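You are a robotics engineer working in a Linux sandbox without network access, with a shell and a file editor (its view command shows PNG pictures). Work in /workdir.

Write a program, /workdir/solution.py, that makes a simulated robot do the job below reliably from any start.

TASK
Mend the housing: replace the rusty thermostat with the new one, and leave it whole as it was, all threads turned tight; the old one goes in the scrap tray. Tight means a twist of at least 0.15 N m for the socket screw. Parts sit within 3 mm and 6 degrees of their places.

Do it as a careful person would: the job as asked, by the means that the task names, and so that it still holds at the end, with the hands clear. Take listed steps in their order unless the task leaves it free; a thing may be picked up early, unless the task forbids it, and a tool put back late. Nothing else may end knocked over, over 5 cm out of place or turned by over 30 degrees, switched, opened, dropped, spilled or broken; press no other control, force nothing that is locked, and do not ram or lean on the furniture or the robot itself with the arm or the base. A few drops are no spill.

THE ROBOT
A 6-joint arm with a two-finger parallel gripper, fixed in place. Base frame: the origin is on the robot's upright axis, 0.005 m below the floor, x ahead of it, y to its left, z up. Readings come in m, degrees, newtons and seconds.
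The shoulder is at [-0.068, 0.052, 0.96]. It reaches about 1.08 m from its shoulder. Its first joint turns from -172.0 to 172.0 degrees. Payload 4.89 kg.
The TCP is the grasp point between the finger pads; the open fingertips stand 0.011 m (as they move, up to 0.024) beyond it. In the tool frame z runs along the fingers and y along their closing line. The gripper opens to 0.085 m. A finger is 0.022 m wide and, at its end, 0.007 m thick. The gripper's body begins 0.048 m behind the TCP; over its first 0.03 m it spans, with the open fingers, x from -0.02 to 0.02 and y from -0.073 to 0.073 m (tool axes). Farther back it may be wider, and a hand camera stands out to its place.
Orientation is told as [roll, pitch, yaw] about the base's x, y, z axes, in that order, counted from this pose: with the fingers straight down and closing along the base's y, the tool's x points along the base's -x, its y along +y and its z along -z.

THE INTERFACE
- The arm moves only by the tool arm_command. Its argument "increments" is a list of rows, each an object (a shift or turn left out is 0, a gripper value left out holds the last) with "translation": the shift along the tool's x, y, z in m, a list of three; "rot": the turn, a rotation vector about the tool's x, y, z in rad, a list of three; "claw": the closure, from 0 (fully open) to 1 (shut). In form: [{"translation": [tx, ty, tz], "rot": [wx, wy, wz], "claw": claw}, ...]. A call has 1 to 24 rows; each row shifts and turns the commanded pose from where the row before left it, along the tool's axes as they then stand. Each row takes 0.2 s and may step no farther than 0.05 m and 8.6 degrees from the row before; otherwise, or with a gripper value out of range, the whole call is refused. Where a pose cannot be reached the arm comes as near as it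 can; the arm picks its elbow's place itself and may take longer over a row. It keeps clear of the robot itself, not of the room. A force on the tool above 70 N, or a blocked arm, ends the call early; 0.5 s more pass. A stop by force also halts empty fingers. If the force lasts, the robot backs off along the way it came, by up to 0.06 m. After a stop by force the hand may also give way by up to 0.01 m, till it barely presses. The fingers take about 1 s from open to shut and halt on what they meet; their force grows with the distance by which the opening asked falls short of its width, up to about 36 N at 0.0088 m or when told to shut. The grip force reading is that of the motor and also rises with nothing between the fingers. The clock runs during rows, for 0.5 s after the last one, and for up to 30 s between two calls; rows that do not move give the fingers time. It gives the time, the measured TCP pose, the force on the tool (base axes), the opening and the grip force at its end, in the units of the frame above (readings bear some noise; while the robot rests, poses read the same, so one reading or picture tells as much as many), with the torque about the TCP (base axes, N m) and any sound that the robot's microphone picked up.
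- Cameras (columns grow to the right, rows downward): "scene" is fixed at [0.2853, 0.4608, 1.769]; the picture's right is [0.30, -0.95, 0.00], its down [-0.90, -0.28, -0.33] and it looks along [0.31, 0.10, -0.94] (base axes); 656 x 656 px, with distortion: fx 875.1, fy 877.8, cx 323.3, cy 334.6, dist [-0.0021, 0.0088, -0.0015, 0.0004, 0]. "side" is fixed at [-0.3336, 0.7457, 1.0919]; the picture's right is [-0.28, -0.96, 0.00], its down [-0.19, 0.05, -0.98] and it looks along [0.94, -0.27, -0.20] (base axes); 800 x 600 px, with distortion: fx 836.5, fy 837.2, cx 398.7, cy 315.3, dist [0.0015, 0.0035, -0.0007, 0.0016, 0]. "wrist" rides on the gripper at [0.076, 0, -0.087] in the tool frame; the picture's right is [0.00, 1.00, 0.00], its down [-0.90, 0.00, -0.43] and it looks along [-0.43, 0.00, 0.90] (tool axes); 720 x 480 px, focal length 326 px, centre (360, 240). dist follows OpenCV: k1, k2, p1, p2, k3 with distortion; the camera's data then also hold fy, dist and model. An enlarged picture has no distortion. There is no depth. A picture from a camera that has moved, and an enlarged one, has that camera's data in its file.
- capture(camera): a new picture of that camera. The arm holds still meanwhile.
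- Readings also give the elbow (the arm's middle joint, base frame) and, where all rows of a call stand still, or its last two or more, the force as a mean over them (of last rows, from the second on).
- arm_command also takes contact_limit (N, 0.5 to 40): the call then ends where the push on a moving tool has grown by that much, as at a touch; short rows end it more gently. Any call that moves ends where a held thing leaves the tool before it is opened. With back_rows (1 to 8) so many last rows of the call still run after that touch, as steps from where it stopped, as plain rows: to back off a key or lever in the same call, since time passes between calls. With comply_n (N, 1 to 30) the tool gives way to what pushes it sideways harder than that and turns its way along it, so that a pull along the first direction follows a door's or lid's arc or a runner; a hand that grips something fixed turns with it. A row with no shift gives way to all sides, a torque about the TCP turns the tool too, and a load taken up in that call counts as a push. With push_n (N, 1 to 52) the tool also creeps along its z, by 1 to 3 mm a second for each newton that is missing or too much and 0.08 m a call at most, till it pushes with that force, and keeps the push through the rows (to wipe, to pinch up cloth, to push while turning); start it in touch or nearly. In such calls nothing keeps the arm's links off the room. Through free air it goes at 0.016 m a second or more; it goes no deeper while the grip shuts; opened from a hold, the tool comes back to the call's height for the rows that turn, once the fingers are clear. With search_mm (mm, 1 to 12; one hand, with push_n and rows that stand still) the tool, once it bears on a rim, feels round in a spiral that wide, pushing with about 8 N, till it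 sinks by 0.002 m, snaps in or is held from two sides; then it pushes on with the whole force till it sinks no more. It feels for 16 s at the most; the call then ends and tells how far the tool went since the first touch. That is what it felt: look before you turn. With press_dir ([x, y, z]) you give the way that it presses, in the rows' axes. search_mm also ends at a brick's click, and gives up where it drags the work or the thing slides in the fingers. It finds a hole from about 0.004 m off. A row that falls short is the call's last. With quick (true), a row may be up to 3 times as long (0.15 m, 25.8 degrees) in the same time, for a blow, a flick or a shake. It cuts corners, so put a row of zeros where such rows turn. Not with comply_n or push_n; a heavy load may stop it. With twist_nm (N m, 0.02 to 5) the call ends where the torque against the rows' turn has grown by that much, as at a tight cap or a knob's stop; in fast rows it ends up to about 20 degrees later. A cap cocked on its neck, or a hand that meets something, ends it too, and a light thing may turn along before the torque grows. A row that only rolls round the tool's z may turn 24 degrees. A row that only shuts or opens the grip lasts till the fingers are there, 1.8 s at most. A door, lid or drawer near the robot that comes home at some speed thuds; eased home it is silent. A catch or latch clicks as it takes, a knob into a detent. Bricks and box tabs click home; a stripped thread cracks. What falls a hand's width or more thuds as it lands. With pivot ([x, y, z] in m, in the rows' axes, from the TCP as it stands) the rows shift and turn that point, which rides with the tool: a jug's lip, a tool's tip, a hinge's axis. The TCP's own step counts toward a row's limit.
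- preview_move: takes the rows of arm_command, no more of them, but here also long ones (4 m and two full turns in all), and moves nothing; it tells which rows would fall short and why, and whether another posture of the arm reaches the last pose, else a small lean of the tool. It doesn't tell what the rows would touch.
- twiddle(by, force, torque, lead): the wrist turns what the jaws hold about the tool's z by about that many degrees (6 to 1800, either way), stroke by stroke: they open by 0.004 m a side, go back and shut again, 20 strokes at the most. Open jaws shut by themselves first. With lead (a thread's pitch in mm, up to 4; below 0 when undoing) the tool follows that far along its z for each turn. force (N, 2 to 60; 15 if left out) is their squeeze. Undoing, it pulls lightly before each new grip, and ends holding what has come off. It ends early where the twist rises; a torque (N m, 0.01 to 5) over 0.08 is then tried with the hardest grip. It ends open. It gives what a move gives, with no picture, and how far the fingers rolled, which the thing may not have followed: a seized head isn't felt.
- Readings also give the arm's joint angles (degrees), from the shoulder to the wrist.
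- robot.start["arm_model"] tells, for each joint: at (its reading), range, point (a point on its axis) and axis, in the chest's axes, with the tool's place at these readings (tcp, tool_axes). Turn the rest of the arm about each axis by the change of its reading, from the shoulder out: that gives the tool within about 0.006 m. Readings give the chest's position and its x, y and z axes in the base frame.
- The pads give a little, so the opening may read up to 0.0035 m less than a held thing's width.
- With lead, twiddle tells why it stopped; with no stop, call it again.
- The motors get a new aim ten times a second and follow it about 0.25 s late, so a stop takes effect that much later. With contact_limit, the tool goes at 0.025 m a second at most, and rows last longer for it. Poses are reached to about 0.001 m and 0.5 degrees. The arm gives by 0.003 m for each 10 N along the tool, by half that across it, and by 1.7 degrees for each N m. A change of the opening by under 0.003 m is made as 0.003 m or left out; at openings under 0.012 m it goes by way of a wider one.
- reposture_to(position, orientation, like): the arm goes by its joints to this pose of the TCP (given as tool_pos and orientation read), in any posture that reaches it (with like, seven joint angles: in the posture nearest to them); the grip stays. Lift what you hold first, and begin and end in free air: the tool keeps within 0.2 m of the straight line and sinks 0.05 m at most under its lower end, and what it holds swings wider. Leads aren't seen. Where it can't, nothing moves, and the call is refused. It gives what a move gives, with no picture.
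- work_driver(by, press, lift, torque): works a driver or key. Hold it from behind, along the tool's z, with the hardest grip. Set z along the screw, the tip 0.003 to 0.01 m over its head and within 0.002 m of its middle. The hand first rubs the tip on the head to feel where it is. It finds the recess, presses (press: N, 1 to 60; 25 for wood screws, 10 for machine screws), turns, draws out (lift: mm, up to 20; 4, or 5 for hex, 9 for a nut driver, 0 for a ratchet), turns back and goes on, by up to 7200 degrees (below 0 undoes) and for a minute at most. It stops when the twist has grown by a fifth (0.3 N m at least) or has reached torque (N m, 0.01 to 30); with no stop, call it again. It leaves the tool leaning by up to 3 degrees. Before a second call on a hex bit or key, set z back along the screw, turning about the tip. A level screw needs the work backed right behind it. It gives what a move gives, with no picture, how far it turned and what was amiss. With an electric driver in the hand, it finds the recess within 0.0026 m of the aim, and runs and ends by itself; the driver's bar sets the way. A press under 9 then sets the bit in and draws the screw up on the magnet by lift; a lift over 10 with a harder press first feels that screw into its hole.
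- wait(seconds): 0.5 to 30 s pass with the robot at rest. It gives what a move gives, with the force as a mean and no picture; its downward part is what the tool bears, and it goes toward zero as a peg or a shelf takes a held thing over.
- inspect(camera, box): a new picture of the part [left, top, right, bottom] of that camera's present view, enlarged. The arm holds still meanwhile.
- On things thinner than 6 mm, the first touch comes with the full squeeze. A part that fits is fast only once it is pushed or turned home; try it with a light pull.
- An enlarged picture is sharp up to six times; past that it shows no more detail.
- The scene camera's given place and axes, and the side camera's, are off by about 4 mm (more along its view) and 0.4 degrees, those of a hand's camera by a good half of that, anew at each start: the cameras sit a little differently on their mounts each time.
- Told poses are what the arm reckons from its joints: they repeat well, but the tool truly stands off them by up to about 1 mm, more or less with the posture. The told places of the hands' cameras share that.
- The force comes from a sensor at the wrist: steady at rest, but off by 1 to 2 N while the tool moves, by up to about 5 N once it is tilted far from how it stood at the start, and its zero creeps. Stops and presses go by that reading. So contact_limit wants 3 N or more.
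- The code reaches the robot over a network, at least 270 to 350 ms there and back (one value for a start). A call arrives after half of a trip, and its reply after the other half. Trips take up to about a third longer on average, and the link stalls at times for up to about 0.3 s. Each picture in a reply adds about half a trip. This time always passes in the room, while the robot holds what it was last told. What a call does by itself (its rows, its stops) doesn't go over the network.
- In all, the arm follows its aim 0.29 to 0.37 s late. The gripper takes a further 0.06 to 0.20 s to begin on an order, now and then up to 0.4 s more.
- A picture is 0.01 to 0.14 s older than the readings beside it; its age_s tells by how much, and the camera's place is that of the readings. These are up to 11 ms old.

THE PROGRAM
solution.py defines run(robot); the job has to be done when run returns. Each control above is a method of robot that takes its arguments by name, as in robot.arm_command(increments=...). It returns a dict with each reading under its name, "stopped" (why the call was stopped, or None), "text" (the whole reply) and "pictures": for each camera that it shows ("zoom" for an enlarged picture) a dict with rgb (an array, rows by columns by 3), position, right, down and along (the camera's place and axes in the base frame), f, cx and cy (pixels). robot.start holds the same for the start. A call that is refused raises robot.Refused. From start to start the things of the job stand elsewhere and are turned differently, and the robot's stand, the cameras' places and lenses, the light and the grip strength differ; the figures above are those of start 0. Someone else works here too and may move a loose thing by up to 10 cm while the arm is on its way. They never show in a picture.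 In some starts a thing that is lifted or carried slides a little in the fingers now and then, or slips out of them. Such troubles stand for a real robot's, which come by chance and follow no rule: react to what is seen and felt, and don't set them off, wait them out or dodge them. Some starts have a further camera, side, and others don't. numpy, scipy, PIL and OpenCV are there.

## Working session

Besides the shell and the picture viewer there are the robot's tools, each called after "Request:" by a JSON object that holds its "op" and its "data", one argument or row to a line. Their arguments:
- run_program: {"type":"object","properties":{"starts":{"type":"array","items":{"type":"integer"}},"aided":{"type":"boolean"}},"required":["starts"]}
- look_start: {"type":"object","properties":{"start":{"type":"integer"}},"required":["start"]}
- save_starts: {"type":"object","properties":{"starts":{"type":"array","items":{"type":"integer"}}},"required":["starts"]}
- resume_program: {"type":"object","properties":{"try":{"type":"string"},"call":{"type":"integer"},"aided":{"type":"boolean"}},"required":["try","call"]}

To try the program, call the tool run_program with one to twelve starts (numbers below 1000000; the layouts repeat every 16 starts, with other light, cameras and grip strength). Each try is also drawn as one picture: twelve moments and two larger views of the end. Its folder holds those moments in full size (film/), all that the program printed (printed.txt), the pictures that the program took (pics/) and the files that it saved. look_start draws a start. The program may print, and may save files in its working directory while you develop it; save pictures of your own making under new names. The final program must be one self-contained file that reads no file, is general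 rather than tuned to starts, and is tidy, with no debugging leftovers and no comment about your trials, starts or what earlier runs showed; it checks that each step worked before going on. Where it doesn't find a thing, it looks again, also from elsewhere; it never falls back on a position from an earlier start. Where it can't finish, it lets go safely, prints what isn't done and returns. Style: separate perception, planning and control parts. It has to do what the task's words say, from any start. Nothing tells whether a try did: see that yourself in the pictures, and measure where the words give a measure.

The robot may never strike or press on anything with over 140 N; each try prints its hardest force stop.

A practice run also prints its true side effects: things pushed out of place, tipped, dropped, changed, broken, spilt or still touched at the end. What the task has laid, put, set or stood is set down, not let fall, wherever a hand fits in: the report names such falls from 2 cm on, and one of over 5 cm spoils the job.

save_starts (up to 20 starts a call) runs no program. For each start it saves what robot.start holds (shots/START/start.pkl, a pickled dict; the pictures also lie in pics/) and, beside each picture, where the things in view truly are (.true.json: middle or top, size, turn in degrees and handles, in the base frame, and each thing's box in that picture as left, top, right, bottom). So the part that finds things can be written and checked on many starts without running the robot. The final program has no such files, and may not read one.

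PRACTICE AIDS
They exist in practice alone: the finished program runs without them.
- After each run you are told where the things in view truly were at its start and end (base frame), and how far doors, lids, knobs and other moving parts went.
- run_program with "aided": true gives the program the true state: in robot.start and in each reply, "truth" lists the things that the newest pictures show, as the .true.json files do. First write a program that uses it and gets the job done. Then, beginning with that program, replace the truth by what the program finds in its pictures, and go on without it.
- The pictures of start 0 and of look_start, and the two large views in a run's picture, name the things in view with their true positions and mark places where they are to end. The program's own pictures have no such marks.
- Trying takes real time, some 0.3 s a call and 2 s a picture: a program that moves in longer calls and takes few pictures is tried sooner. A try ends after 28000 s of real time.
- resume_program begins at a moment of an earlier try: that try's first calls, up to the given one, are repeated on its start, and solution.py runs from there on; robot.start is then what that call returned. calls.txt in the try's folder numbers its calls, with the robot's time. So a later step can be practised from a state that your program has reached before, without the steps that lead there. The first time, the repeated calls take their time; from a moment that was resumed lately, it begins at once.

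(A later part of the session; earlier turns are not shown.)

View /workdir/pics/m.png

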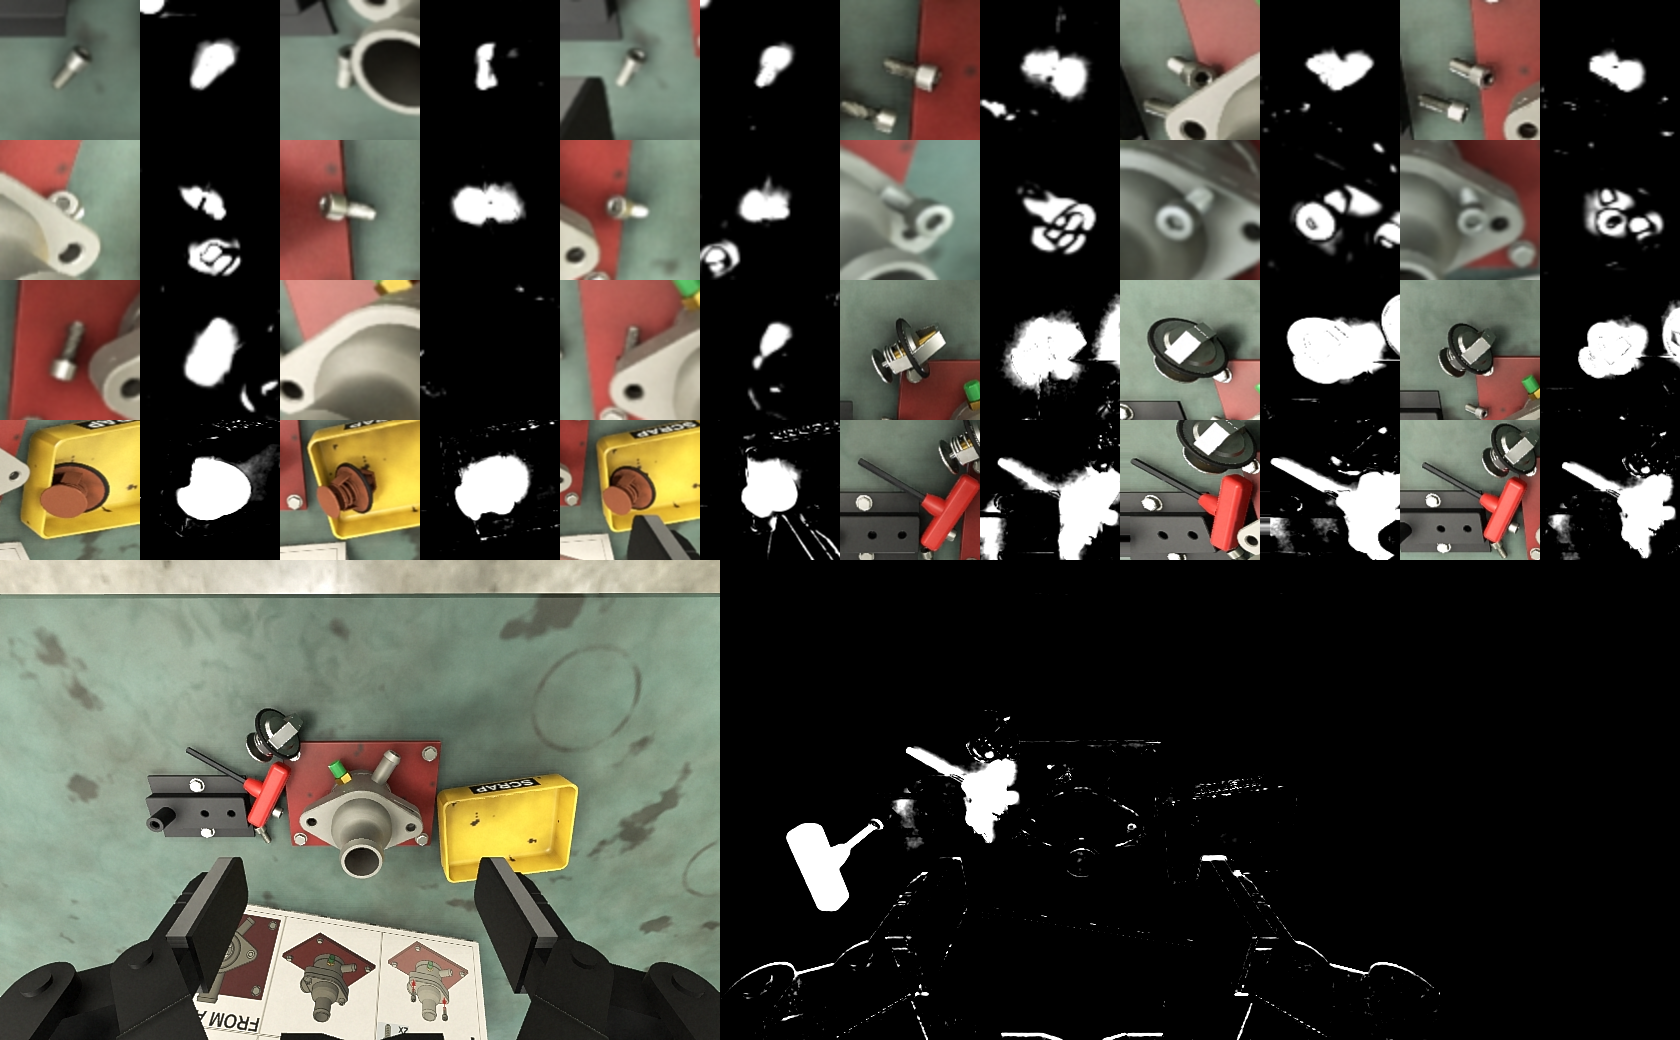

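```bash
cd /workdir && wc -l src/* dev/*.py && cat src/00_head.py && cat src/10_perception.py
```

```text
  123 src/00_head.py
  401 src/10_perception.py
   91 src/20_planning.py
  125 src/30_control.py
  428 src/40_job.py
   74 dev/base.py
    5 dev/build.py
   64 dev/geom.py
   45 dev/geom2.py
   52 dev/geom3.py
   75 dev/hook.py
   50 dev/lib.py
   11 dev/mont.py
   22 dev/t1.py
   22 dev/t2.py
   47 dev/vis0.py
   56 dev/x_drops.py
   22 dev/x_seat.py
   15 dev/x_track.py
   18 dev/xp.py
 1746 total
"""Replace the rusty thermostat in the housing with the new one.

Lengths are in metres and angles in degrees.  The housing frame lies on the bench under the
middle of the housing; its x axis runs through both screws toward the stand of the hex key.
"""
from collections import namedtuple

import cv2
import numpy as np
from scipy.ndimage import map_coordinates
from scipy.optimize import least_squares
from scipy.spatial.transform import Rotation

# ======================================================================================
# Shapes of the parts and of the hand
# ======================================================================================

UP = np.array([0.0, 0.0, 1.0])

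PLATE_HALF = (0.085, 0.065)
PLATE_EDGE_Z = 0.0065
PLATE_BOLTS = [(x, y, 0.009) for x in (-0.073, 0.073) for y in (-0.053, 0.053)]
BOLT_RADIUS = 0.00815

STAND_MIDDLE = (0.185, 0.015, 0.0025)
STAND_HALF = (0.054, 0.0402)
STAND_BOLTS = [(0.185, -0.015, 0.005), (0.185, 0.045, 0.005)]
STAND_TOP = 0.018
STAND_HOLES = {1: (0.177, 0.015, 0.004), -1: (0.147, 0.015, 0.004)}

KEY_SLEEVE = (0.219, 0.015)
SLEEVE_TOP = 0.045
KEY_LENGTH = 0.110
HANDLE_HALF = (0.0399, 0.00895, 0.0101)
HANDLE_ROUNDING = 0.0054

SCREW_SPACING = 0.048
SCREW_SEAT = 0.051
SCREW_HEAD = 0.013
SCREW_LENGTH = 0.028
SOCKET_DEPTH = 0.005
THREAD_PITCH = 0.00125
THREAD_LENGTH = 0.007

OUTLET_SEAT = 0.058
OUTLET_HEIGHT = 0.072
OUTLET_FLANGE = 0.013
OUTLET_BORE = 0.0139
OUTLET_NECK = 0.034

THERMOSTAT_SEAT = 0.024
THERMOSTAT_HEIGHT = 0.0566
THERMOSTAT_DISC = (0.02413, 0.0335)
THERMOSTAT_SEAL = (0.0275, 0.032)
BRIDGE_WIDTH = 0.012

TRAY_HALF = (0.070, 0.055)
TRAY_RIM = 0.034
TRAY_FLOOR = 0.004

FULL_OPENING = 0.0852
FINGERTIP = 0.024


class Pose:
    """A rigid frame; calling it takes points from that frame to its parent's."""

    def __init__(self, position=(0, 0, 0), rotation=np.eye(3)):
        self.position = np.array(position, float)
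        self.rotation = np.array(rotation, float)

    @classmethod
    def upright(cls, position, yaw):
        return cls(position, Rotation.from_euler("z", yaw, degrees=True).as_matrix())

    @classmethod
    def nudge(cls, shift=(0, 0, 0), turn=(0, 0, 0)):
        return cls(shift, Rotation.from_rotvec(turn, degrees=True).as_matrix())

    def __call__(self, points):
        return np.asarray(points, float) @ self.rotation.T + self.position

    def __matmul__(self, other):
        return Pose(self(other.position), self.rotation @ other.rotation)

    def local(self, points):
        return (np.asarray(points, float) - self.position) @ self.rotation

    def inverse(self):
        return Pose(self.local((0, 0, 0)), self.rotation.T)

    def shifted(self, by):
        return Pose(self.position + by, self.rotation)

    @property
    def yaw(self):
        return float(np.degrees(np.arctan2(self.rotation[1, 0], self.rotation[0, 0])))

    @property
    def tilt(self):
        return float(np.degrees(np.arccos(np.clip(self.rotation[2, 2], -1, 1))))

    @property
    def turn(self):
        return Rotation.from_matrix(self.rotation).as_rotvec(degrees=True)


def wrapped(angle, period=360.0):
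    return (angle + period / 2) % period - period / 2


class Trouble(Exception):
    """A step that could not be done."""


class Dropped(Trouble):
    """A held part has left the fingers."""


class OutOfReach(Trouble):
    """The arm fell short of a pose."""


# ======================================================================================
# Perception
# ======================================================================================

class View:
    """A picture with the camera that took it and, for the hand camera, the hand in front of it."""

    def __init__(self, picture, mount_error=Pose(), hand=None, opening=FULL_OPENING):
        self.hand, self.opening = hand, opening
        u, _, v = np.linalg.svd(np.column_stack([picture[k] for k in ("right", "down", "along")]))
        self.told = Pose(picture["position"], u @ v)
        self.pose = self.told @ mount_error
        self.focal = np.array([picture["f"], picture.get("fy", picture["f"])], float)
        self.centre = np.array([picture["cx"], picture["cy"]], float) - 0.5
        rgb = np.asarray(picture["rgb"], np.float32)
        if picture.get("dist") is not None:
            matrix = np.diag([*self.focal, 1.0])
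            matrix[:2, 2] = self.centre
            rgb = cv2.undistort(rgb, matrix, np.asarray(picture["dist"], float))
        self.size = np.array(rgb.shape[1::-1])
        self.colours = cv2.GaussianBlur(rgb, (0, 0), 0.8)
        red, green, blue = cv2.split(self.colours)
        light = (red + green + blue) / 3
        self.channels = {
            "light": light,
            "green": green,
            "red": red - green,
            "redness": (red - green) / (light + 20),
            "yellowness": (np.minimum(red, green) - blue) / (light + 20),
        }

    def project(self, points):
        seen = self.pose.local(points)
        return seen[..., :2] / np.maximum(seen[..., 2:], 1e-3) * self.focal + self.centre

    def on_level(self, pixels, z):
        flat = (np.asarray(pixels, float) - self.centre) / self.focal
        rays = np.concatenate([flat, np.ones_like(flat[..., :1])], -1) @ self.pose.rotation.T
        return self.pose.position + rays * (z - self.pose.position[2]) / np.minimum(rays[..., 2:], -1e-3)

    def shows(self, points):
        """Which of the points lie in the picture and not behind a finger."""
        pixels = self.project(points)
        inside = ((pixels >= 3) & (pixels < self.size - 3)).all(-1)
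        if self.hand is None:
            return inside
        eye = self.hand.local(self.pose.position)
        rays = self.hand.local(points) - eye
        share = (-0.011 - eye[0]) / np.maximum(rays[..., 0], 1e-6)
        passing = eye + share[..., None] * rays
        return inside & ((share > 1) | (passing[..., 2] < -FINGERTIP) | (np.abs(passing[..., 1]) < self.opening / 2))

    def sample(self, channel, pixels):
        return map_coordinates(self.channels[channel], [pixels[..., 1], pixels[..., 0]], order=1, mode="nearest")

    def at(self, channel, points):
        return self.sample(channel, self.project(points))


# An edge runs anticlockwise seen from above.  Its sign tells whether the channel is higher (1)
# or lower (-1) on the inner side, or either (0).
Edge = namedtuple("Edge", "points tangents channel sign")
Fit = namedtuple("Fit", "pose support")


def arc(middle, radius, channel, sign, count=32, span=(0, 360)):
    angles = np.radians(span[0] + (np.arange(count) + 0.5) * (span[1] - span[0]) / count)
    out = np.column_stack([np.cos(angles), np.sin(angles), np.zeros(count)])
    return Edge(np.add(middle, radius * out), np.cross(UP, out), channel, sign)


def segment(start, end, channel, sign, count=16):
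    way = np.subtract(end, start)
    points = start + np.linspace(0.06, 0.94, count)[:, None] * way
    return Edge(points, np.tile(way / np.linalg.norm(way), (count, 1)), channel, sign)


def rectangle(middle, half, channel, sign, count=16):
    corners = [np.add(middle, (x * half[0], y * half[1], 0)) for x, y in ((1, -1), (1, 1), (-1, 1), (-1, -1))]
    return polygon(corners, channel, sign, count)


def points_of(edges):
    return np.concatenate([edge.points for edge in edges])


def polygon(corners, channel, sign, count):
    return [segment(corners[i - 1], corners[i], channel, sign, count) for i in range(len(corners))]


def flange_edges(z, inset, channel, sign):
    """The outlet's flange: a disc joined by straight flanks to an ear round each screw."""
    disc, ear = 0.036 - inset, 0.012 - inset
    edges = []
    for side in (1, -1):
        hub, tip = np.array([0, 0, z]), np.array([side * SCREW_SPACING, 0, z])
        ahead, behind = (side * np.array([0.5, y * 0.75 ** 0.5, 0]) for y in (1, -1))
        facing = 90 - 90 * side
        edges += [arc(tip, ear, channel, sign, 10, (facing - 60, facing + 60)),
                  arc(hub, disc, channel, sign, 8, (facing + 60, facing + 120)),
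                  segment(tip + ear * ahead, hub + disc * ahead, channel, sign, 10),
                  segment(hub + disc * behind, tip + ear * behind, channel, sign, 10)]
    return edges


PLATE_EDGES = (rectangle((0, 0, PLATE_EDGE_Z), PLATE_HALF, "red", 1, 20)
               + [arc(bolt, BOLT_RADIUS, "red", -1, 16) for bolt in PLATE_BOLTS])
STAND_EDGES = (rectangle(STAND_MIDDLE, STAND_HALF, "green", -1, 20)[::2]
               + [arc(bolt, BOLT_RADIUS, "light", 1, 20) for bolt in STAND_BOLTS])
HOUSING_EDGES = PLATE_EDGES + [arc((0, 0, OUTLET_SEAT + OUTLET_HEIGHT), OUTLET_BORE, "light", -1, 40)]
BORE_EDGES = [arc((0, 0, OUTLET_HEIGHT), OUTLET_BORE, "light", -1, 40)]
FLANGE_EDGES = flange_edges(OUTLET_FLANGE - 0.0022, 0, "red", 1)
SEAL_EDGES = [arc((0, 0, THERMOSTAT_DISC[1]), THERMOSTAT_DISC[0], "light", 1, 48),
              arc((0, 0, THERMOSTAT_SEAL[1]), THERMOSTAT_SEAL[0], "light", -1, 48)]


def thermostat_edges(eye):
    """The thermostat's seal and the top of its bridge."""
    return SEAL_EDGES + bridge_edges()[:4]


def outlet_edges(eye):
    """The outlet's bore, its screw holes and the side of its flange that faces the eye."""
    holes = [arc((x, 0, OUTLET_FLANGE), 0.0054, "light", -1, 24) for x in (-SCREW_SPACING, SCREW_SPACING)]
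    toward = eye[:2] / (np.linalg.norm(eye[:2]) + 1e-9)
    return BORE_EDGES + holes + [edge for edge in flange_edges(OUTLET_FLANGE, 0.0012, "light", 1)
                                 if edge.points[:, :2].mean(0) @ toward > -0.012]


def screw_edges(eye):
    """The screw's socket, head and shank as the eye sees them; its tip is the origin."""
    facing = np.degrees(np.arctan2(eye[1], eye[0]))
    flank = Pose.upright((0, 0, 0), facing)((0, 0.00405, 0))
    return [arc((0, 0, SCREW_LENGTH), 0.00372, "light", -1, 24),
            arc((0, 0, 0.0267), 0.00568, "light", 1, 12, (facing - 70, facing + 70)),
            arc((0, 0, 0.02785), 0.00616, "light", 0, 10, (facing + 130, facing + 230)),
            arc((0, 0, 0.01983), 0.0065, "light", -1, 8, (facing - 30, facing + 30)),
            arc((0, 0, 0.0017), 0.00405, "light", 1, 20, (facing - 70, facing + 70)),
            segment(0.012 * UP - flank, 0.002 * UP - flank, "light", 1, 5),
            segment(0.002 * UP + flank, 0.012 * UP + flank, "light", 1, 5)]


def key_edges(eye):
    """The outline of the key's handle, a rounded bar, as the eye sees it; the key's tip is the origin."""
    signs = np.array([(x, y, z) for x in (1, -1) for y in (1, -1) for z in (1, -1)])
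    core = signs * np.subtract(HANDLE_HALF, HANDLE_ROUNDING) + (KEY_LENGTH - HANDLE_HALF[2]) * UP
    seen = Rotation.align_vectors([UP], [eye - core.mean(0)])[0].apply(core - eye)
    ring = core[cv2.convexHull((seen[:, :2] / -seen[:, 2:]).astype(np.float32), returnPoints=False)[:, 0]]
    edges = []
    for start, end in zip(ring, np.roll(ring, -1, 0)):
        length = np.linalg.norm(end - start)
        out = np.cross(end - start, eye - start)
        lift = np.cross(out, end - start) * HANDLE_ROUNDING ** 2 / (out @ out)
        out = lift + out / np.linalg.norm(out) * np.sqrt(HANDLE_ROUNDING ** 2 - lift @ lift)
        edges.append(segment(start + out, end + out, "red", 1, 40 if length > 0.03 else 12))
    return edges


def match_edge(view, pose, edge, reach):
    """Seek the edge across its expected course: pixels found, normals, and which of them count."""
    pixels = view.project(pose(edge.points))
    along = view.project(pose(edge.points + 1e-4 * edge.tangents)) - pixels
    along /= np.linalg.norm(along, axis=1, keepdims=True) + 1e-12
    normals = np.column_stack([-along[:, 1], along[:, 0]])
    steps = np.arange(-reach - 1, reach + 1.01, 0.5)
    probes = pixels[:, None] + steps[None, :, None] * normals[:, None]
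    profile = np.mean([view.sample(edge.channel, probes + k * along[:, None]) for k in (-1.5, 0, 1.5)], 0)
    drop = profile[:, :-2] - profile[:, 2:]
    drop = drop * edge.sign if edge.sign else np.abs(drop)
    best = np.argmax(drop[:, 1:-1], 1) + 1
    before, peak, after = (drop[np.arange(len(best)), best + k] for k in (-1, 0, 1))
    found = (peak > 2.5) & (peak >= before) & (peak >= after) & view.shows(pose(edge.points))
    offsets = steps[best + 1] + found * 0.25 * (before - after) / np.minimum(before - 2 * peak + after, -1e-6)
    return pixels + offsets[:, None] * normals, normals, found


def fit_edges(sightings, arrange, spread, reaches):
    """Lay model edges on pictures.

    sightings: pairs of a view and the edges that it should show.  arrange: gives the model's pose
    for a vector of corrections, whose likely sizes are in spread.  reaches: search widths in pixels.
    """
    spread = np.array(spread, float)
    clouds = [points_of(edges) for _, edges in sightings]

    def misses(scaled):
        pose = arrange(scaled * spread)
        return np.concatenate([((view.project(pose(cloud)) - pixels) * normals).sum(1)[found]
                               for (view, _), cloud, (pixels, normals, found) in zip(sightings, clouds, matches)])

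    def costs(scaled):
        miss = misses(scaled)
        return np.concatenate([np.sign(miss) * softness * np.sqrt(np.log1p((miss / softness) ** 2)), scaled])

    best = np.zeros(len(spread))
    for reach in reaches:
        pose, softness = arrange(best * spread), reach / 4
        matches = [[np.concatenate(part) for part in zip(*(match_edge(view, pose, edge, reach) for edge in edges))]
                   for view, edges in sightings]
        best = least_squares(costs, best, method="lm", max_nfev=12 * len(best) + 12).x
    pose = arrange(best * spread)
    shown = sum(view.shows(pose(cloud)).sum() for (view, _), cloud in zip(sightings, clouds))
    return Fit(pose, (np.abs(misses(best)) < 1.3).sum() / max(shown, 0.5 * sum(map(len, clouds))))


def fit_upright(sightings, guess, spread, reaches):
    """Refine the place of an upright thing; spread is that across, in height and in yaw."""
    def arrange(change):
        return guess @ Pose.upright(change[:3], change[3])

    return fit_edges(sightings, arrange, (spread[0], *spread), reaches)


def blobs(mask, least, closing=5):
    """The outlines of the patches in a mask, the largest first."""
    mask = cv2.morphologyEx(mask.astype(np.uint8), cv2.MORPH_CLOSE, np.ones((closing, closing), np.uint8))
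    outlines, _ = cv2.findContours(mask, cv2.RETR_EXTERNAL, cv2.CHAIN_APPROX_NONE)
    return [o[:, 0].astype(float) for o in sorted(outlines, key=cv2.contourArea, reverse=True)
            if cv2.contourArea(o) >= least]


def bounding_box(points):
    """Middle, side lengths and yaw of the smallest level rectangle round some points."""
    middle, sides, yaw = cv2.minAreaRect((points[:, :2] * 1000).astype(np.float32))
    return np.array([*np.divide(middle, 1000), points[0, 2]]), np.divide(sides, 1000), yaw


def plate_guesses(view, outline):
    """The poses at which a red patch would be the base plate, seen whole along one side."""
    eye = view.pose.position
    middle, sides, yaw = bounding_box(view.on_level(outline, eye[2] - 1.0))
    for quarter in range(4):
        seen = np.roll(sides, quarter) / 2 + 1e-6
        for scale in PLATE_HALF / seen:
            frame = Pose.upright(eye + scale * (middle - eye) - PLATE_EDGE_Z * UP, yaw + 90 * quarter)
            for way in (1, -1):
                yield frame @ Pose((*(way * (PLATE_HALF - scale * seen)), 0))


def housing_likeness(view, pose):
    """How well the colours agree with a red plate, its bright bolts and the dark stand beside it."""
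    def border(margin):
        return points_of(rectangle((0, 0, PLATE_EDGE_Z), np.add(PLATE_HALF, margin), "red", 1))

    def share_red(points):
        return np.mean(view.at("redness", pose(points)) > 0.15)

    stand = view.at("light", pose(points_of(rectangle(STAND_MIDDLE, (0.04, 0.03), "light", 1))))
    bolts = view.at("light", pose(STAND_BOLTS))
    return (share_red(border(-0.004)) - share_red(border(0.007)) - 0.3 * share_red(PLATE_BOLTS)
            + 0.2 * np.mean(stand < 0.6 * bolts.max()) + 0.3 * share_red([(*KEY_SLEEVE, STAND_TOP + KEY_LENGTH - 0.008)]))


def find_housing(view):
    """The housing's frame to about a centimetre from one picture, or None."""
    red = view.channels["redness"] > 0.15 + np.maximum(view.channels["yellowness"], 0)
    guesses = [guess for outline in blobs(red, 250)[:12] for guess in plate_guesses(view, outline)]
    guesses.sort(key=lambda guess: -housing_likeness(view, guess))
    fits = [fit_upright([(view, PLATE_EDGES + STAND_EDGES)], guess, (0.05, 0.1, 5), (6, 3, 2)) for guess in guesses[:6]]
    fits = [fit for fit in fits if fit.support > 0.5 and housing_likeness(view, fit.pose) > 0.6]
    return max(fits, key=lambda fit: fit.support).pose if fits else None


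def calibrate(sightings, housing, level_known=False):
    """Fit the housing's frame and the error of the hand camera's mount to views from several sides."""
    def arrange(change):
        error = Pose.nudge(change[4:7], change[7:])
        for view, _ in sightings:
            view.pose = view.told @ error
        return housing @ Pose.upright(change[:3], change[3])

    spread = (0.01, 0.01, 0.0001 if level_known else 0.01, 2) + (0.0015,) * 3 + (0.15,) * 3
    fit = fit_edges(sightings, arrange, spread, (28, 16, 8, 4, 3))
    view = sightings[0][0]
    return fit, view.told.inverse() @ view.pose


def find_tray(view, bench):
    """The yellow tray's frame on the bench, or None."""
    for outline in blobs(view.channels["yellowness"] > 0.4, 400):
        middle, sides, yaw = bounding_box(view.on_level(outline, bench + 0.7 * TRAY_RIM))
        if np.abs(np.sort(sides)[::-1] / 2 - TRAY_HALF).max() < 0.016:
            return Pose.upright((*middle[:2], bench), yaw + 90 * (sides[1] > sides[0]))
    return None


def level_grid(frame, half, z, step):
    """A level lattice of points about a frame's origin."""
    x, y = np.meshgrid(np.arange(-half[0], half[0], step), np.arange(-half[1], half[1], step))
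    return frame(np.stack([x, y, np.full_like(x, z)], -1))


def ring_places(view, frame, half, z, dark, bright, count=4, step=0.001):
    """Where a level ring of radius dark is darker, all the way round, than one of radius bright."""
    grid = level_grid(frame, half, z, step)
    level = np.log(view.at("light", grid) + 15)
    score = np.zeros_like(level)
    for angle in np.radians(np.arange(0, 360, 15)):
        def ring(radius):
            shift = np.round(radius / step * np.array([np.sin(angle), np.cos(angle)])).astype(int)
            return np.roll(level, shift, (0, 1))
        score += np.clip(ring(bright) - ring(dark), -0.5, 0.5) / 12
    score *= view.shows(grid)
    places = []
    while len(places) < count and score.max() > 0.35:
        place = grid[np.unravel_index(np.argmax(score), score.shape)]
        places.append(place - z * UP)
        score[np.linalg.norm(grid - place, axis=-1) < 0.015] = 0
    return places


def rustiness(view, pose):
    disc = arc((0, 0, THERMOSTAT_DISC[1]), 0.021, "redness", 1).points
    return float(np.median(view.at("redness", pose(disc))))


def find_thermostat(view, frame, half, rusty):
    """The rusty or the new thermostat, standing near a frame's origin and at its height, or None."""
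    places = ring_places(view, frame, half, THERMOSTAT_DISC[1], 0.0259, 0.0215)
    fits = [fit_upright([(view, SEAL_EDGES)], Pose(place), (0.005, 0.002, 1), (6, 3)) for place in places]
    fits = [fit for fit in fits if fit.support > 0.55 and (rustiness(view, fit.pose) > 0.25) == rusty]
    return turned_to_fit(view, max(fits, key=lambda fit: fit.support).pose, bridge_edges(), 180) if fits else None


def bridge_edges():
    """The thermostat's bridge: a flat top with a sloping leg at each end."""
    top, foot, side = THERMOSTAT_HEIGHT, THERMOSTAT_DISC[1] + 0.001, BRIDGE_WIDTH / 2 - 0.0001
    edges = rectangle((0, 0, top), (0.009, side), "light", 0, 8)
    for end in (1, -1):
        edges += [segment((end * 0.009, y, top), (end * 0.0222, y, foot), "light", 0, 8) for y in (side, -side)]
    return edges


def turned_to_fit(view, pose, edges, period):
    """The pose, turned about its upright so that the picture shows the edges most strongly."""
    points = points_of(edges)
    tangents = np.concatenate([edge.tangents for edge in edges])

    def strength(trial):
        pixels = view.project(trial(points))
        along = view.project(trial(points + 1e-4 * tangents)) - pixels
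        across = 1.5 * along[:, ::-1] * (1, -1) / (np.linalg.norm(along, axis=1, keepdims=True) + 1e-12)
        channel = edges[0].channel
        return np.sqrt(np.abs(view.sample(channel, pixels + across) - view.sample(channel, pixels - across))).sum()

    return max((pose @ Pose.upright((0, 0, 0), yaw) for yaw in np.arange(-period / 2, period / 2)), key=strength)


def find_outlet(view, frame, half):
    """The outlet, standing near a frame's origin and at its height, or None."""
    fits = []
    for place in ring_places(view, frame, half, OUTLET_HEIGHT, OUTLET_BORE - 0.002, OUTLET_BORE + 0.0012):
        bore = fit_upright([(view, BORE_EDGES)], Pose(place, frame.rotation), (0.005, 0.001, 1), (8, 3))
        if bore.support > 0.6:
            turned = turned_to_fit(view, bore.pose, FLANGE_EDGES, 180)
            edges = outlet_edges(turned.local(view.pose.position))
            fits.append(fit_upright([(view, edges)], turned, (0.005, 0.001, 3), (6, 3, 2)))
    fits = [fit for fit in fits if fit.support > 0.5]
    return max(fits, key=lambda fit: fit.support).pose if fits else None


def check_place(view, edges_of, pose):
    """Fit a thing that should be standing at about a pose."""
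    edges = edges_of(pose.local(view.pose.position))
    return max((fit_upright([(view, edges)], pose, (0.003, 0.002, 3), reaches) for reaches in ((6, 3), (16, 8, 3))),
               key=lambda fit: fit.support)


def fit_held(view, edges_of, held):
    """The pose in the hand of a thing between the fingers, which may have slid or swung on the pads."""
    pinch = Pose((0, 0, -0.016))

    def refined(start, reaches):
        def arrange(change):
            return view.hand @ pinch @ Pose.nudge(change[:3], change[3:]) @ pinch.inverse() @ start

        edges = edges_of((view.hand @ start).local(view.pose.position))
        fit = fit_edges([(view, edges)], arrange, (0.005, 0.0005, 0.005, 0.1, 8, 1), reaches)
        return Fit(view.hand.inverse() @ fit.pose, fit.support)

    starts = [pinch @ Pose.nudge((x, 0, 0), (0, swing, 0)) @ pinch.inverse() @ held
              for x in (0, -0.003, 0.003, -0.007, 0.007) for swing in (0, -6, 6, -13, 13)]
    fits = [refined(held, (4, 3))] + [refined(start, (18, 8, 3)) for start in starts]
    return refined(max(fits, key=lambda fit: fit.support).pose, (3, 2))


def changes(before, after, bench):
    """How surely each pixel of a picture differs from an earlier picture taken from about the same place."""
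    pixels = np.stack(np.meshgrid(*map(np.arange, after.size)), -1)
    source = before.project(after.on_level(pixels, bench + 0.02)).astype(np.float32)
    old = np.log(cv2.remap(before.colours, source, None, cv2.INTER_LINEAR, borderMode=cv2.BORDER_REPLICATE) + 25)
    new = np.log(after.colours + 25)
    new -= np.median(new - old, (0, 1))
    gaps = []
    for shift in np.ndindex(3, 3):
        gap = new - (old + np.roll(old, np.subtract(shift, 1), (0, 1))) / 2
        grey = gap.mean(-1)
        gaps.append(np.maximum(grey, -0.6 * grey) + 2.5 * np.linalg.norm(gap - grey[..., None], axis=-1))
    return np.clip((np.min(gaps, 0) - 0.1) / 0.12, 0, 1).astype(np.float32)
```

```bash
cd /workdir && cat src/20_planning.py src/30_control.py
```

```text
# ======================================================================================
# Planning
# ======================================================================================
# Poses of the hand have z up along the fingers and y along their closing line; the camera
# stands out toward -x.  A part's origin is at its foot, and its grip is the hand's pose there.

Step = namedtuple("Step", "pose opening", defaults=[None])
Part = namedtuple("Part", "name edges radius height grip width opening")

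KEY = Part("hex key", key_edges, HANDLE_HALF[0], KEY_LENGTH, Pose(0.107 * UP), 2 * HANDLE_HALF[1], 0.040)
OUTLET = Part("outlet", outlet_edges, 0.06, OUTLET_HEIGHT, Pose.upright(0.075 * UP, 90), OUTLET_NECK, 0.055)
OLD = Part("rusty thermostat", thermostat_edges, THERMOSTAT_SEAL[0], THERMOSTAT_HEIGHT, Pose(0.066 * UP),
           BRIDGE_WIDTH, 0.030)
NEW = OLD._replace(name="new thermostat")
SCREW = Part("screw", screw_edges, SCREW_HEAD / 2, SCREW_LENGTH, Pose(0.0455 * UP), SCREW_HEAD, 0.020)
SCREWS = {1: SCREW._replace(name="right screw"), -1: SCREW._replace(name="left screw")}

TRAVEL_HEIGHT = 0.175
CARRY_HEIGHT = 0.098
SWING = 38.0
STROKE_LEAD = THREAD_PITCH * 2 * SWING / 360


def straight_steps(start, goal, bearing, stride, opening=None):
    """Steps along a line; the wrist turns the way that keeps it within half a turn of the bearing."""
    yaws = [bearing + wrapped(pose.yaw - bearing) for pose in (start, goal)]
    leans = [(Pose.upright((0, 0, 0), -pose.yaw) @ pose).turn for pose in (start, goal)]
    turning = abs(yaws[1] - yaws[0]) + np.linalg.norm(leans[1] - leans[0])
    count = int(max(np.linalg.norm(goal.position - start.position) / stride - 1e-6, turning / 8)) + 1
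    return [Step(Pose.upright(start.position + t * (goal.position - start.position), yaws[0] + t * (yaws[1] - yaws[0]))
                 @ Pose.nudge(turn=leans[0] + t * (leans[1] - leans[0])), opening)
            for t in np.arange(1, count + 1) / count]


def detours(housing, start, goal):
    """Poses on the way from start to goal that keep a carried part in front of the neck and the key."""
    first, last = housing.local(start.position), housing.local(goal.position)
    length = np.linalg.norm((last - first)[:2]) + 1e-9
    passes = []
    for post, gap in (((0, 0), 0.045), (KEY_SLEEVE, 0.1)):
        along = (post - first[:2]) @ (last - first)[:2] / length
        nearest = first + (last - first) * along / length
        if 0.02 < along < length - 0.02 and np.linalg.norm(nearest[:2] - post) < gap:
            passes.append((along / length, (post[0], post[1] - gap, last[2])))
    turn = wrapped(goal.yaw - housing.yaw - 90) - wrapped(start.yaw - housing.yaw - 90)
    return [Pose.upright(housing(place), start.yaw + share * turn) for share, place in sorted(passes)]


def roll_steps(middle, first, last, rise=(0.0, 0.0)):
    """Steps that roll the hand about its own axis between two angles, rising as it goes."""
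    return [Step(middle @ Pose.upright((rise[0] + t * (rise[1] - rise[0])) * UP, first + t * (last - first)))
            for t in (0.31, 0.62, 0.93, 1, 1)]


def stroke_steps(middle, way, pull=0.0, squeeze=0.005):
    """The two halves of a finger stroke on a screw head: shut and turn, then open and swing back.

    way is 1 to undo and -1 to do up.  The swing is kept short of the outlet's neck.
    """
    rise = way * STROKE_LEAD + pull
    first, last = -way * SWING, way * SWING
    turn = [Step(middle @ Pose.upright((0, 0, 0), first), SCREW.width - squeeze)]
    turn += roll_steps(middle, first, last, (0, rise))
    return turn, [Step(turn[-1].pose, SCREW.opening)] + roll_steps(middle, last, first, (rise, 0))


def facing(pose, yaw):
    """The pose of a part that is alike at both ends, or its half turn if that is nearer to the yaw."""
    return pose @ Pose.upright((0, 0, 0), 180 * (abs(wrapped(pose.yaw - yaw)) > 90))


def gap_to_box(points, frame, half):
    return np.linalg.norm(np.maximum(np.abs(frame.local(points)[..., :2]) - half, 0), axis=-1)


def resting_place(housing, tray, thermostat):
    """A free place on the bench in front of the housing, for the outlet."""
    outline = points_of(FLANGE_EDGES)

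    def merit(place):
        points = place(outline)
        gap = min(gap_to_box(points, housing, PLATE_HALF).min(),
                  gap_to_box(points, housing @ Pose(STAND_MIDDLE), STAND_HALF).min() - 0.02,
                  gap_to_box(points, tray, TRAY_HALF).min(),
                  gap_to_box(points, thermostat, (0, 0)).min() - THERMOSTAT_SEAL[0] - 0.01)
        return min(gap, 0.035) - 0.03 * np.linalg.norm(place.position - housing.position)

    places = [housing @ Pose((x, y, 0)) for x in np.arange(-0.25, 0.26, 0.01) for y in np.arange(-0.17, -0.115, 0.01)]
    return max(places, key=merit)


# ======================================================================================
# Control
# ======================================================================================

class Arm:
    """Moves the hand, and keeps the pose that the robot was last told to take."""

    TOOL_AXES = np.array([-1.0, 1.0, -1.0])

    def __init__(self, robot):
        self.robot = robot
        self.reading = robot.start
        self.aim, self.aim_readings = self.pose, 3
        self.mount_error = Pose()
        self.lens = View(robot.capture(camera="wrist")["pictures"]["wrist"])
        self.mount = self.pose.inverse() @ self.lens.told

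    @property
    def pose(self):
        turn = Rotation.from_euler("xyz", self.reading["orientation"], degrees=True)
        return Pose(self.reading["tool_pos"], turn.as_matrix())

    @property
    def bearing(self):
        return self.reading["joint angles"][0]

    @property
    def opening(self):
        return self.reading["gripper_width"]

    @property
    def twist(self):
        return self.reading["ft_torque"][2]

    def holds(self, part):
        return -0.004 < self.opening - part.width < 0.002

    def row(self, before, step):
        change = before.inverse() @ step.pose
        row = {"translation": np.round(self.TOOL_AXES * change.position, 7).tolist(),
               "rot": np.round(self.TOOL_AXES * np.radians(change.turn), 7).tolist()}
        if step.opening is not None:
            row["claw"] = float(np.clip(1 - step.opening / FULL_OPENING, 0, 1))
        return row

    def forget_aim(self):
        self.aim, self.aim_readings = self.pose, 1

    def follow(self, steps, **options):
        """Go through the steps; gives why the robot stopped on the way, or None."""
        for first in range(0, len(steps), 24):
            part = steps[first:first + 24]
            poses = [self.aim] + [step.pose for step in part]
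            self.reading = self.robot.arm_command(increments=list(map(self.row, poses, part)), **options)
            self.aim = poses[-1]
            stopped = self.reading["stopped"]
            if stopped:
                self.aim = self.pose
                if "row's line" not in stopped:
                    self.forget_aim()
                if "left the tool" in stopped:
                    raise Dropped("a part slipped out of the fingers")
                return stopped
        return None

    def steps_through(self, goals, stride, opening=None):
        return [step for start, goal in zip((self.aim, *goals), goals)
                for step in straight_steps(start, goal, self.bearing, stride, opening)]

    def move(self, *goals, stride=0.035, opening=None):
        """Go through free air.  Readings scatter about the aim, so their running mean corrects it."""
        for route in (goals, goals[-1:]):
            stopped = self.follow(self.steps_through(route, stride, opening))
            if stopped:
                raise Trouble(f"the arm was stopped on its way ({stopped})")
            error = self.aim.inverse() @ self.pose
            if np.linalg.norm(error.position) < 0.004 and np.linalg.norm(error.turn) < 2:
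                self.aim_readings = min(self.aim_readings + 1, 5)
                self.aim = self.aim @ Pose.nudge(error.position / self.aim_readings, error.turn / self.aim_readings)
                return
            self.forget_aim()
        raise OutOfReach("a place is out of the arm's reach")

    def feel(self, shift, limit=4.0, stride=0.001):
        """Go slowly in a straight line; tells whether something was in the way."""
        start = self.aim
        stopped = self.follow(self.steps_through([start.shifted(shift)], stride), contact_limit=limit)
        if stopped and "row's line" in stopped:
            self.aim = start.shifted(shift * ((self.pose.position - start.position) @ shift) / (shift @ shift))
        return bool(stopped)

    def ease_in(self):
        """Push lightly and feel round till the held part sinks into its seat."""
        self.follow([Step(self.aim)] * 4, push_n=8, search_mm=3)
        self.forget_aim()

    def wring(self, axis, angle, twist):
        """Turn slowly about a frame's z axis; tells whether that twist was met."""
        steps = [Step(axis @ Pose.upright((0, 0, 0), turn) @ axis.inverse() @ self.aim)
                 for turn in np.linspace(0, angle, 25)[1:]]
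        return bool(self.follow(steps, twist_nm=twist))

    def set_fingers(self, opening):
        self.follow([Step(self.aim, opening), Step(self.aim), Step(self.aim)])

    def drive(self, **options):
        self.reading = self.robot.work_driver(**options)
        self.forget_aim()

    def look(self, points=None):
        """A picture from the hand camera, enlarged on some points if they are given."""
        if points is None:
            picture = self.robot.capture(camera="wrist")["pictures"]["wrist"]
        else:
            self.lens.pose = self.pose @ self.mount @ self.mount_error
            pixels = self.lens.project(points)
            low = np.clip(pixels.min(0) - 12, 0, self.lens.size - 40)
            high = np.clip(pixels.max(0) + 12, low + 40, self.lens.size)
            picture = self.robot.inspect(camera="wrist", box=[int(edge) for edge in (*low, *high)])["pictures"]["zoom"]
        return View(picture, self.mount_error, self.pose, self.opening)

    def look_from_above(self):
        return View(self.robot.capture(camera="scene")["pictures"]["scene"])
```

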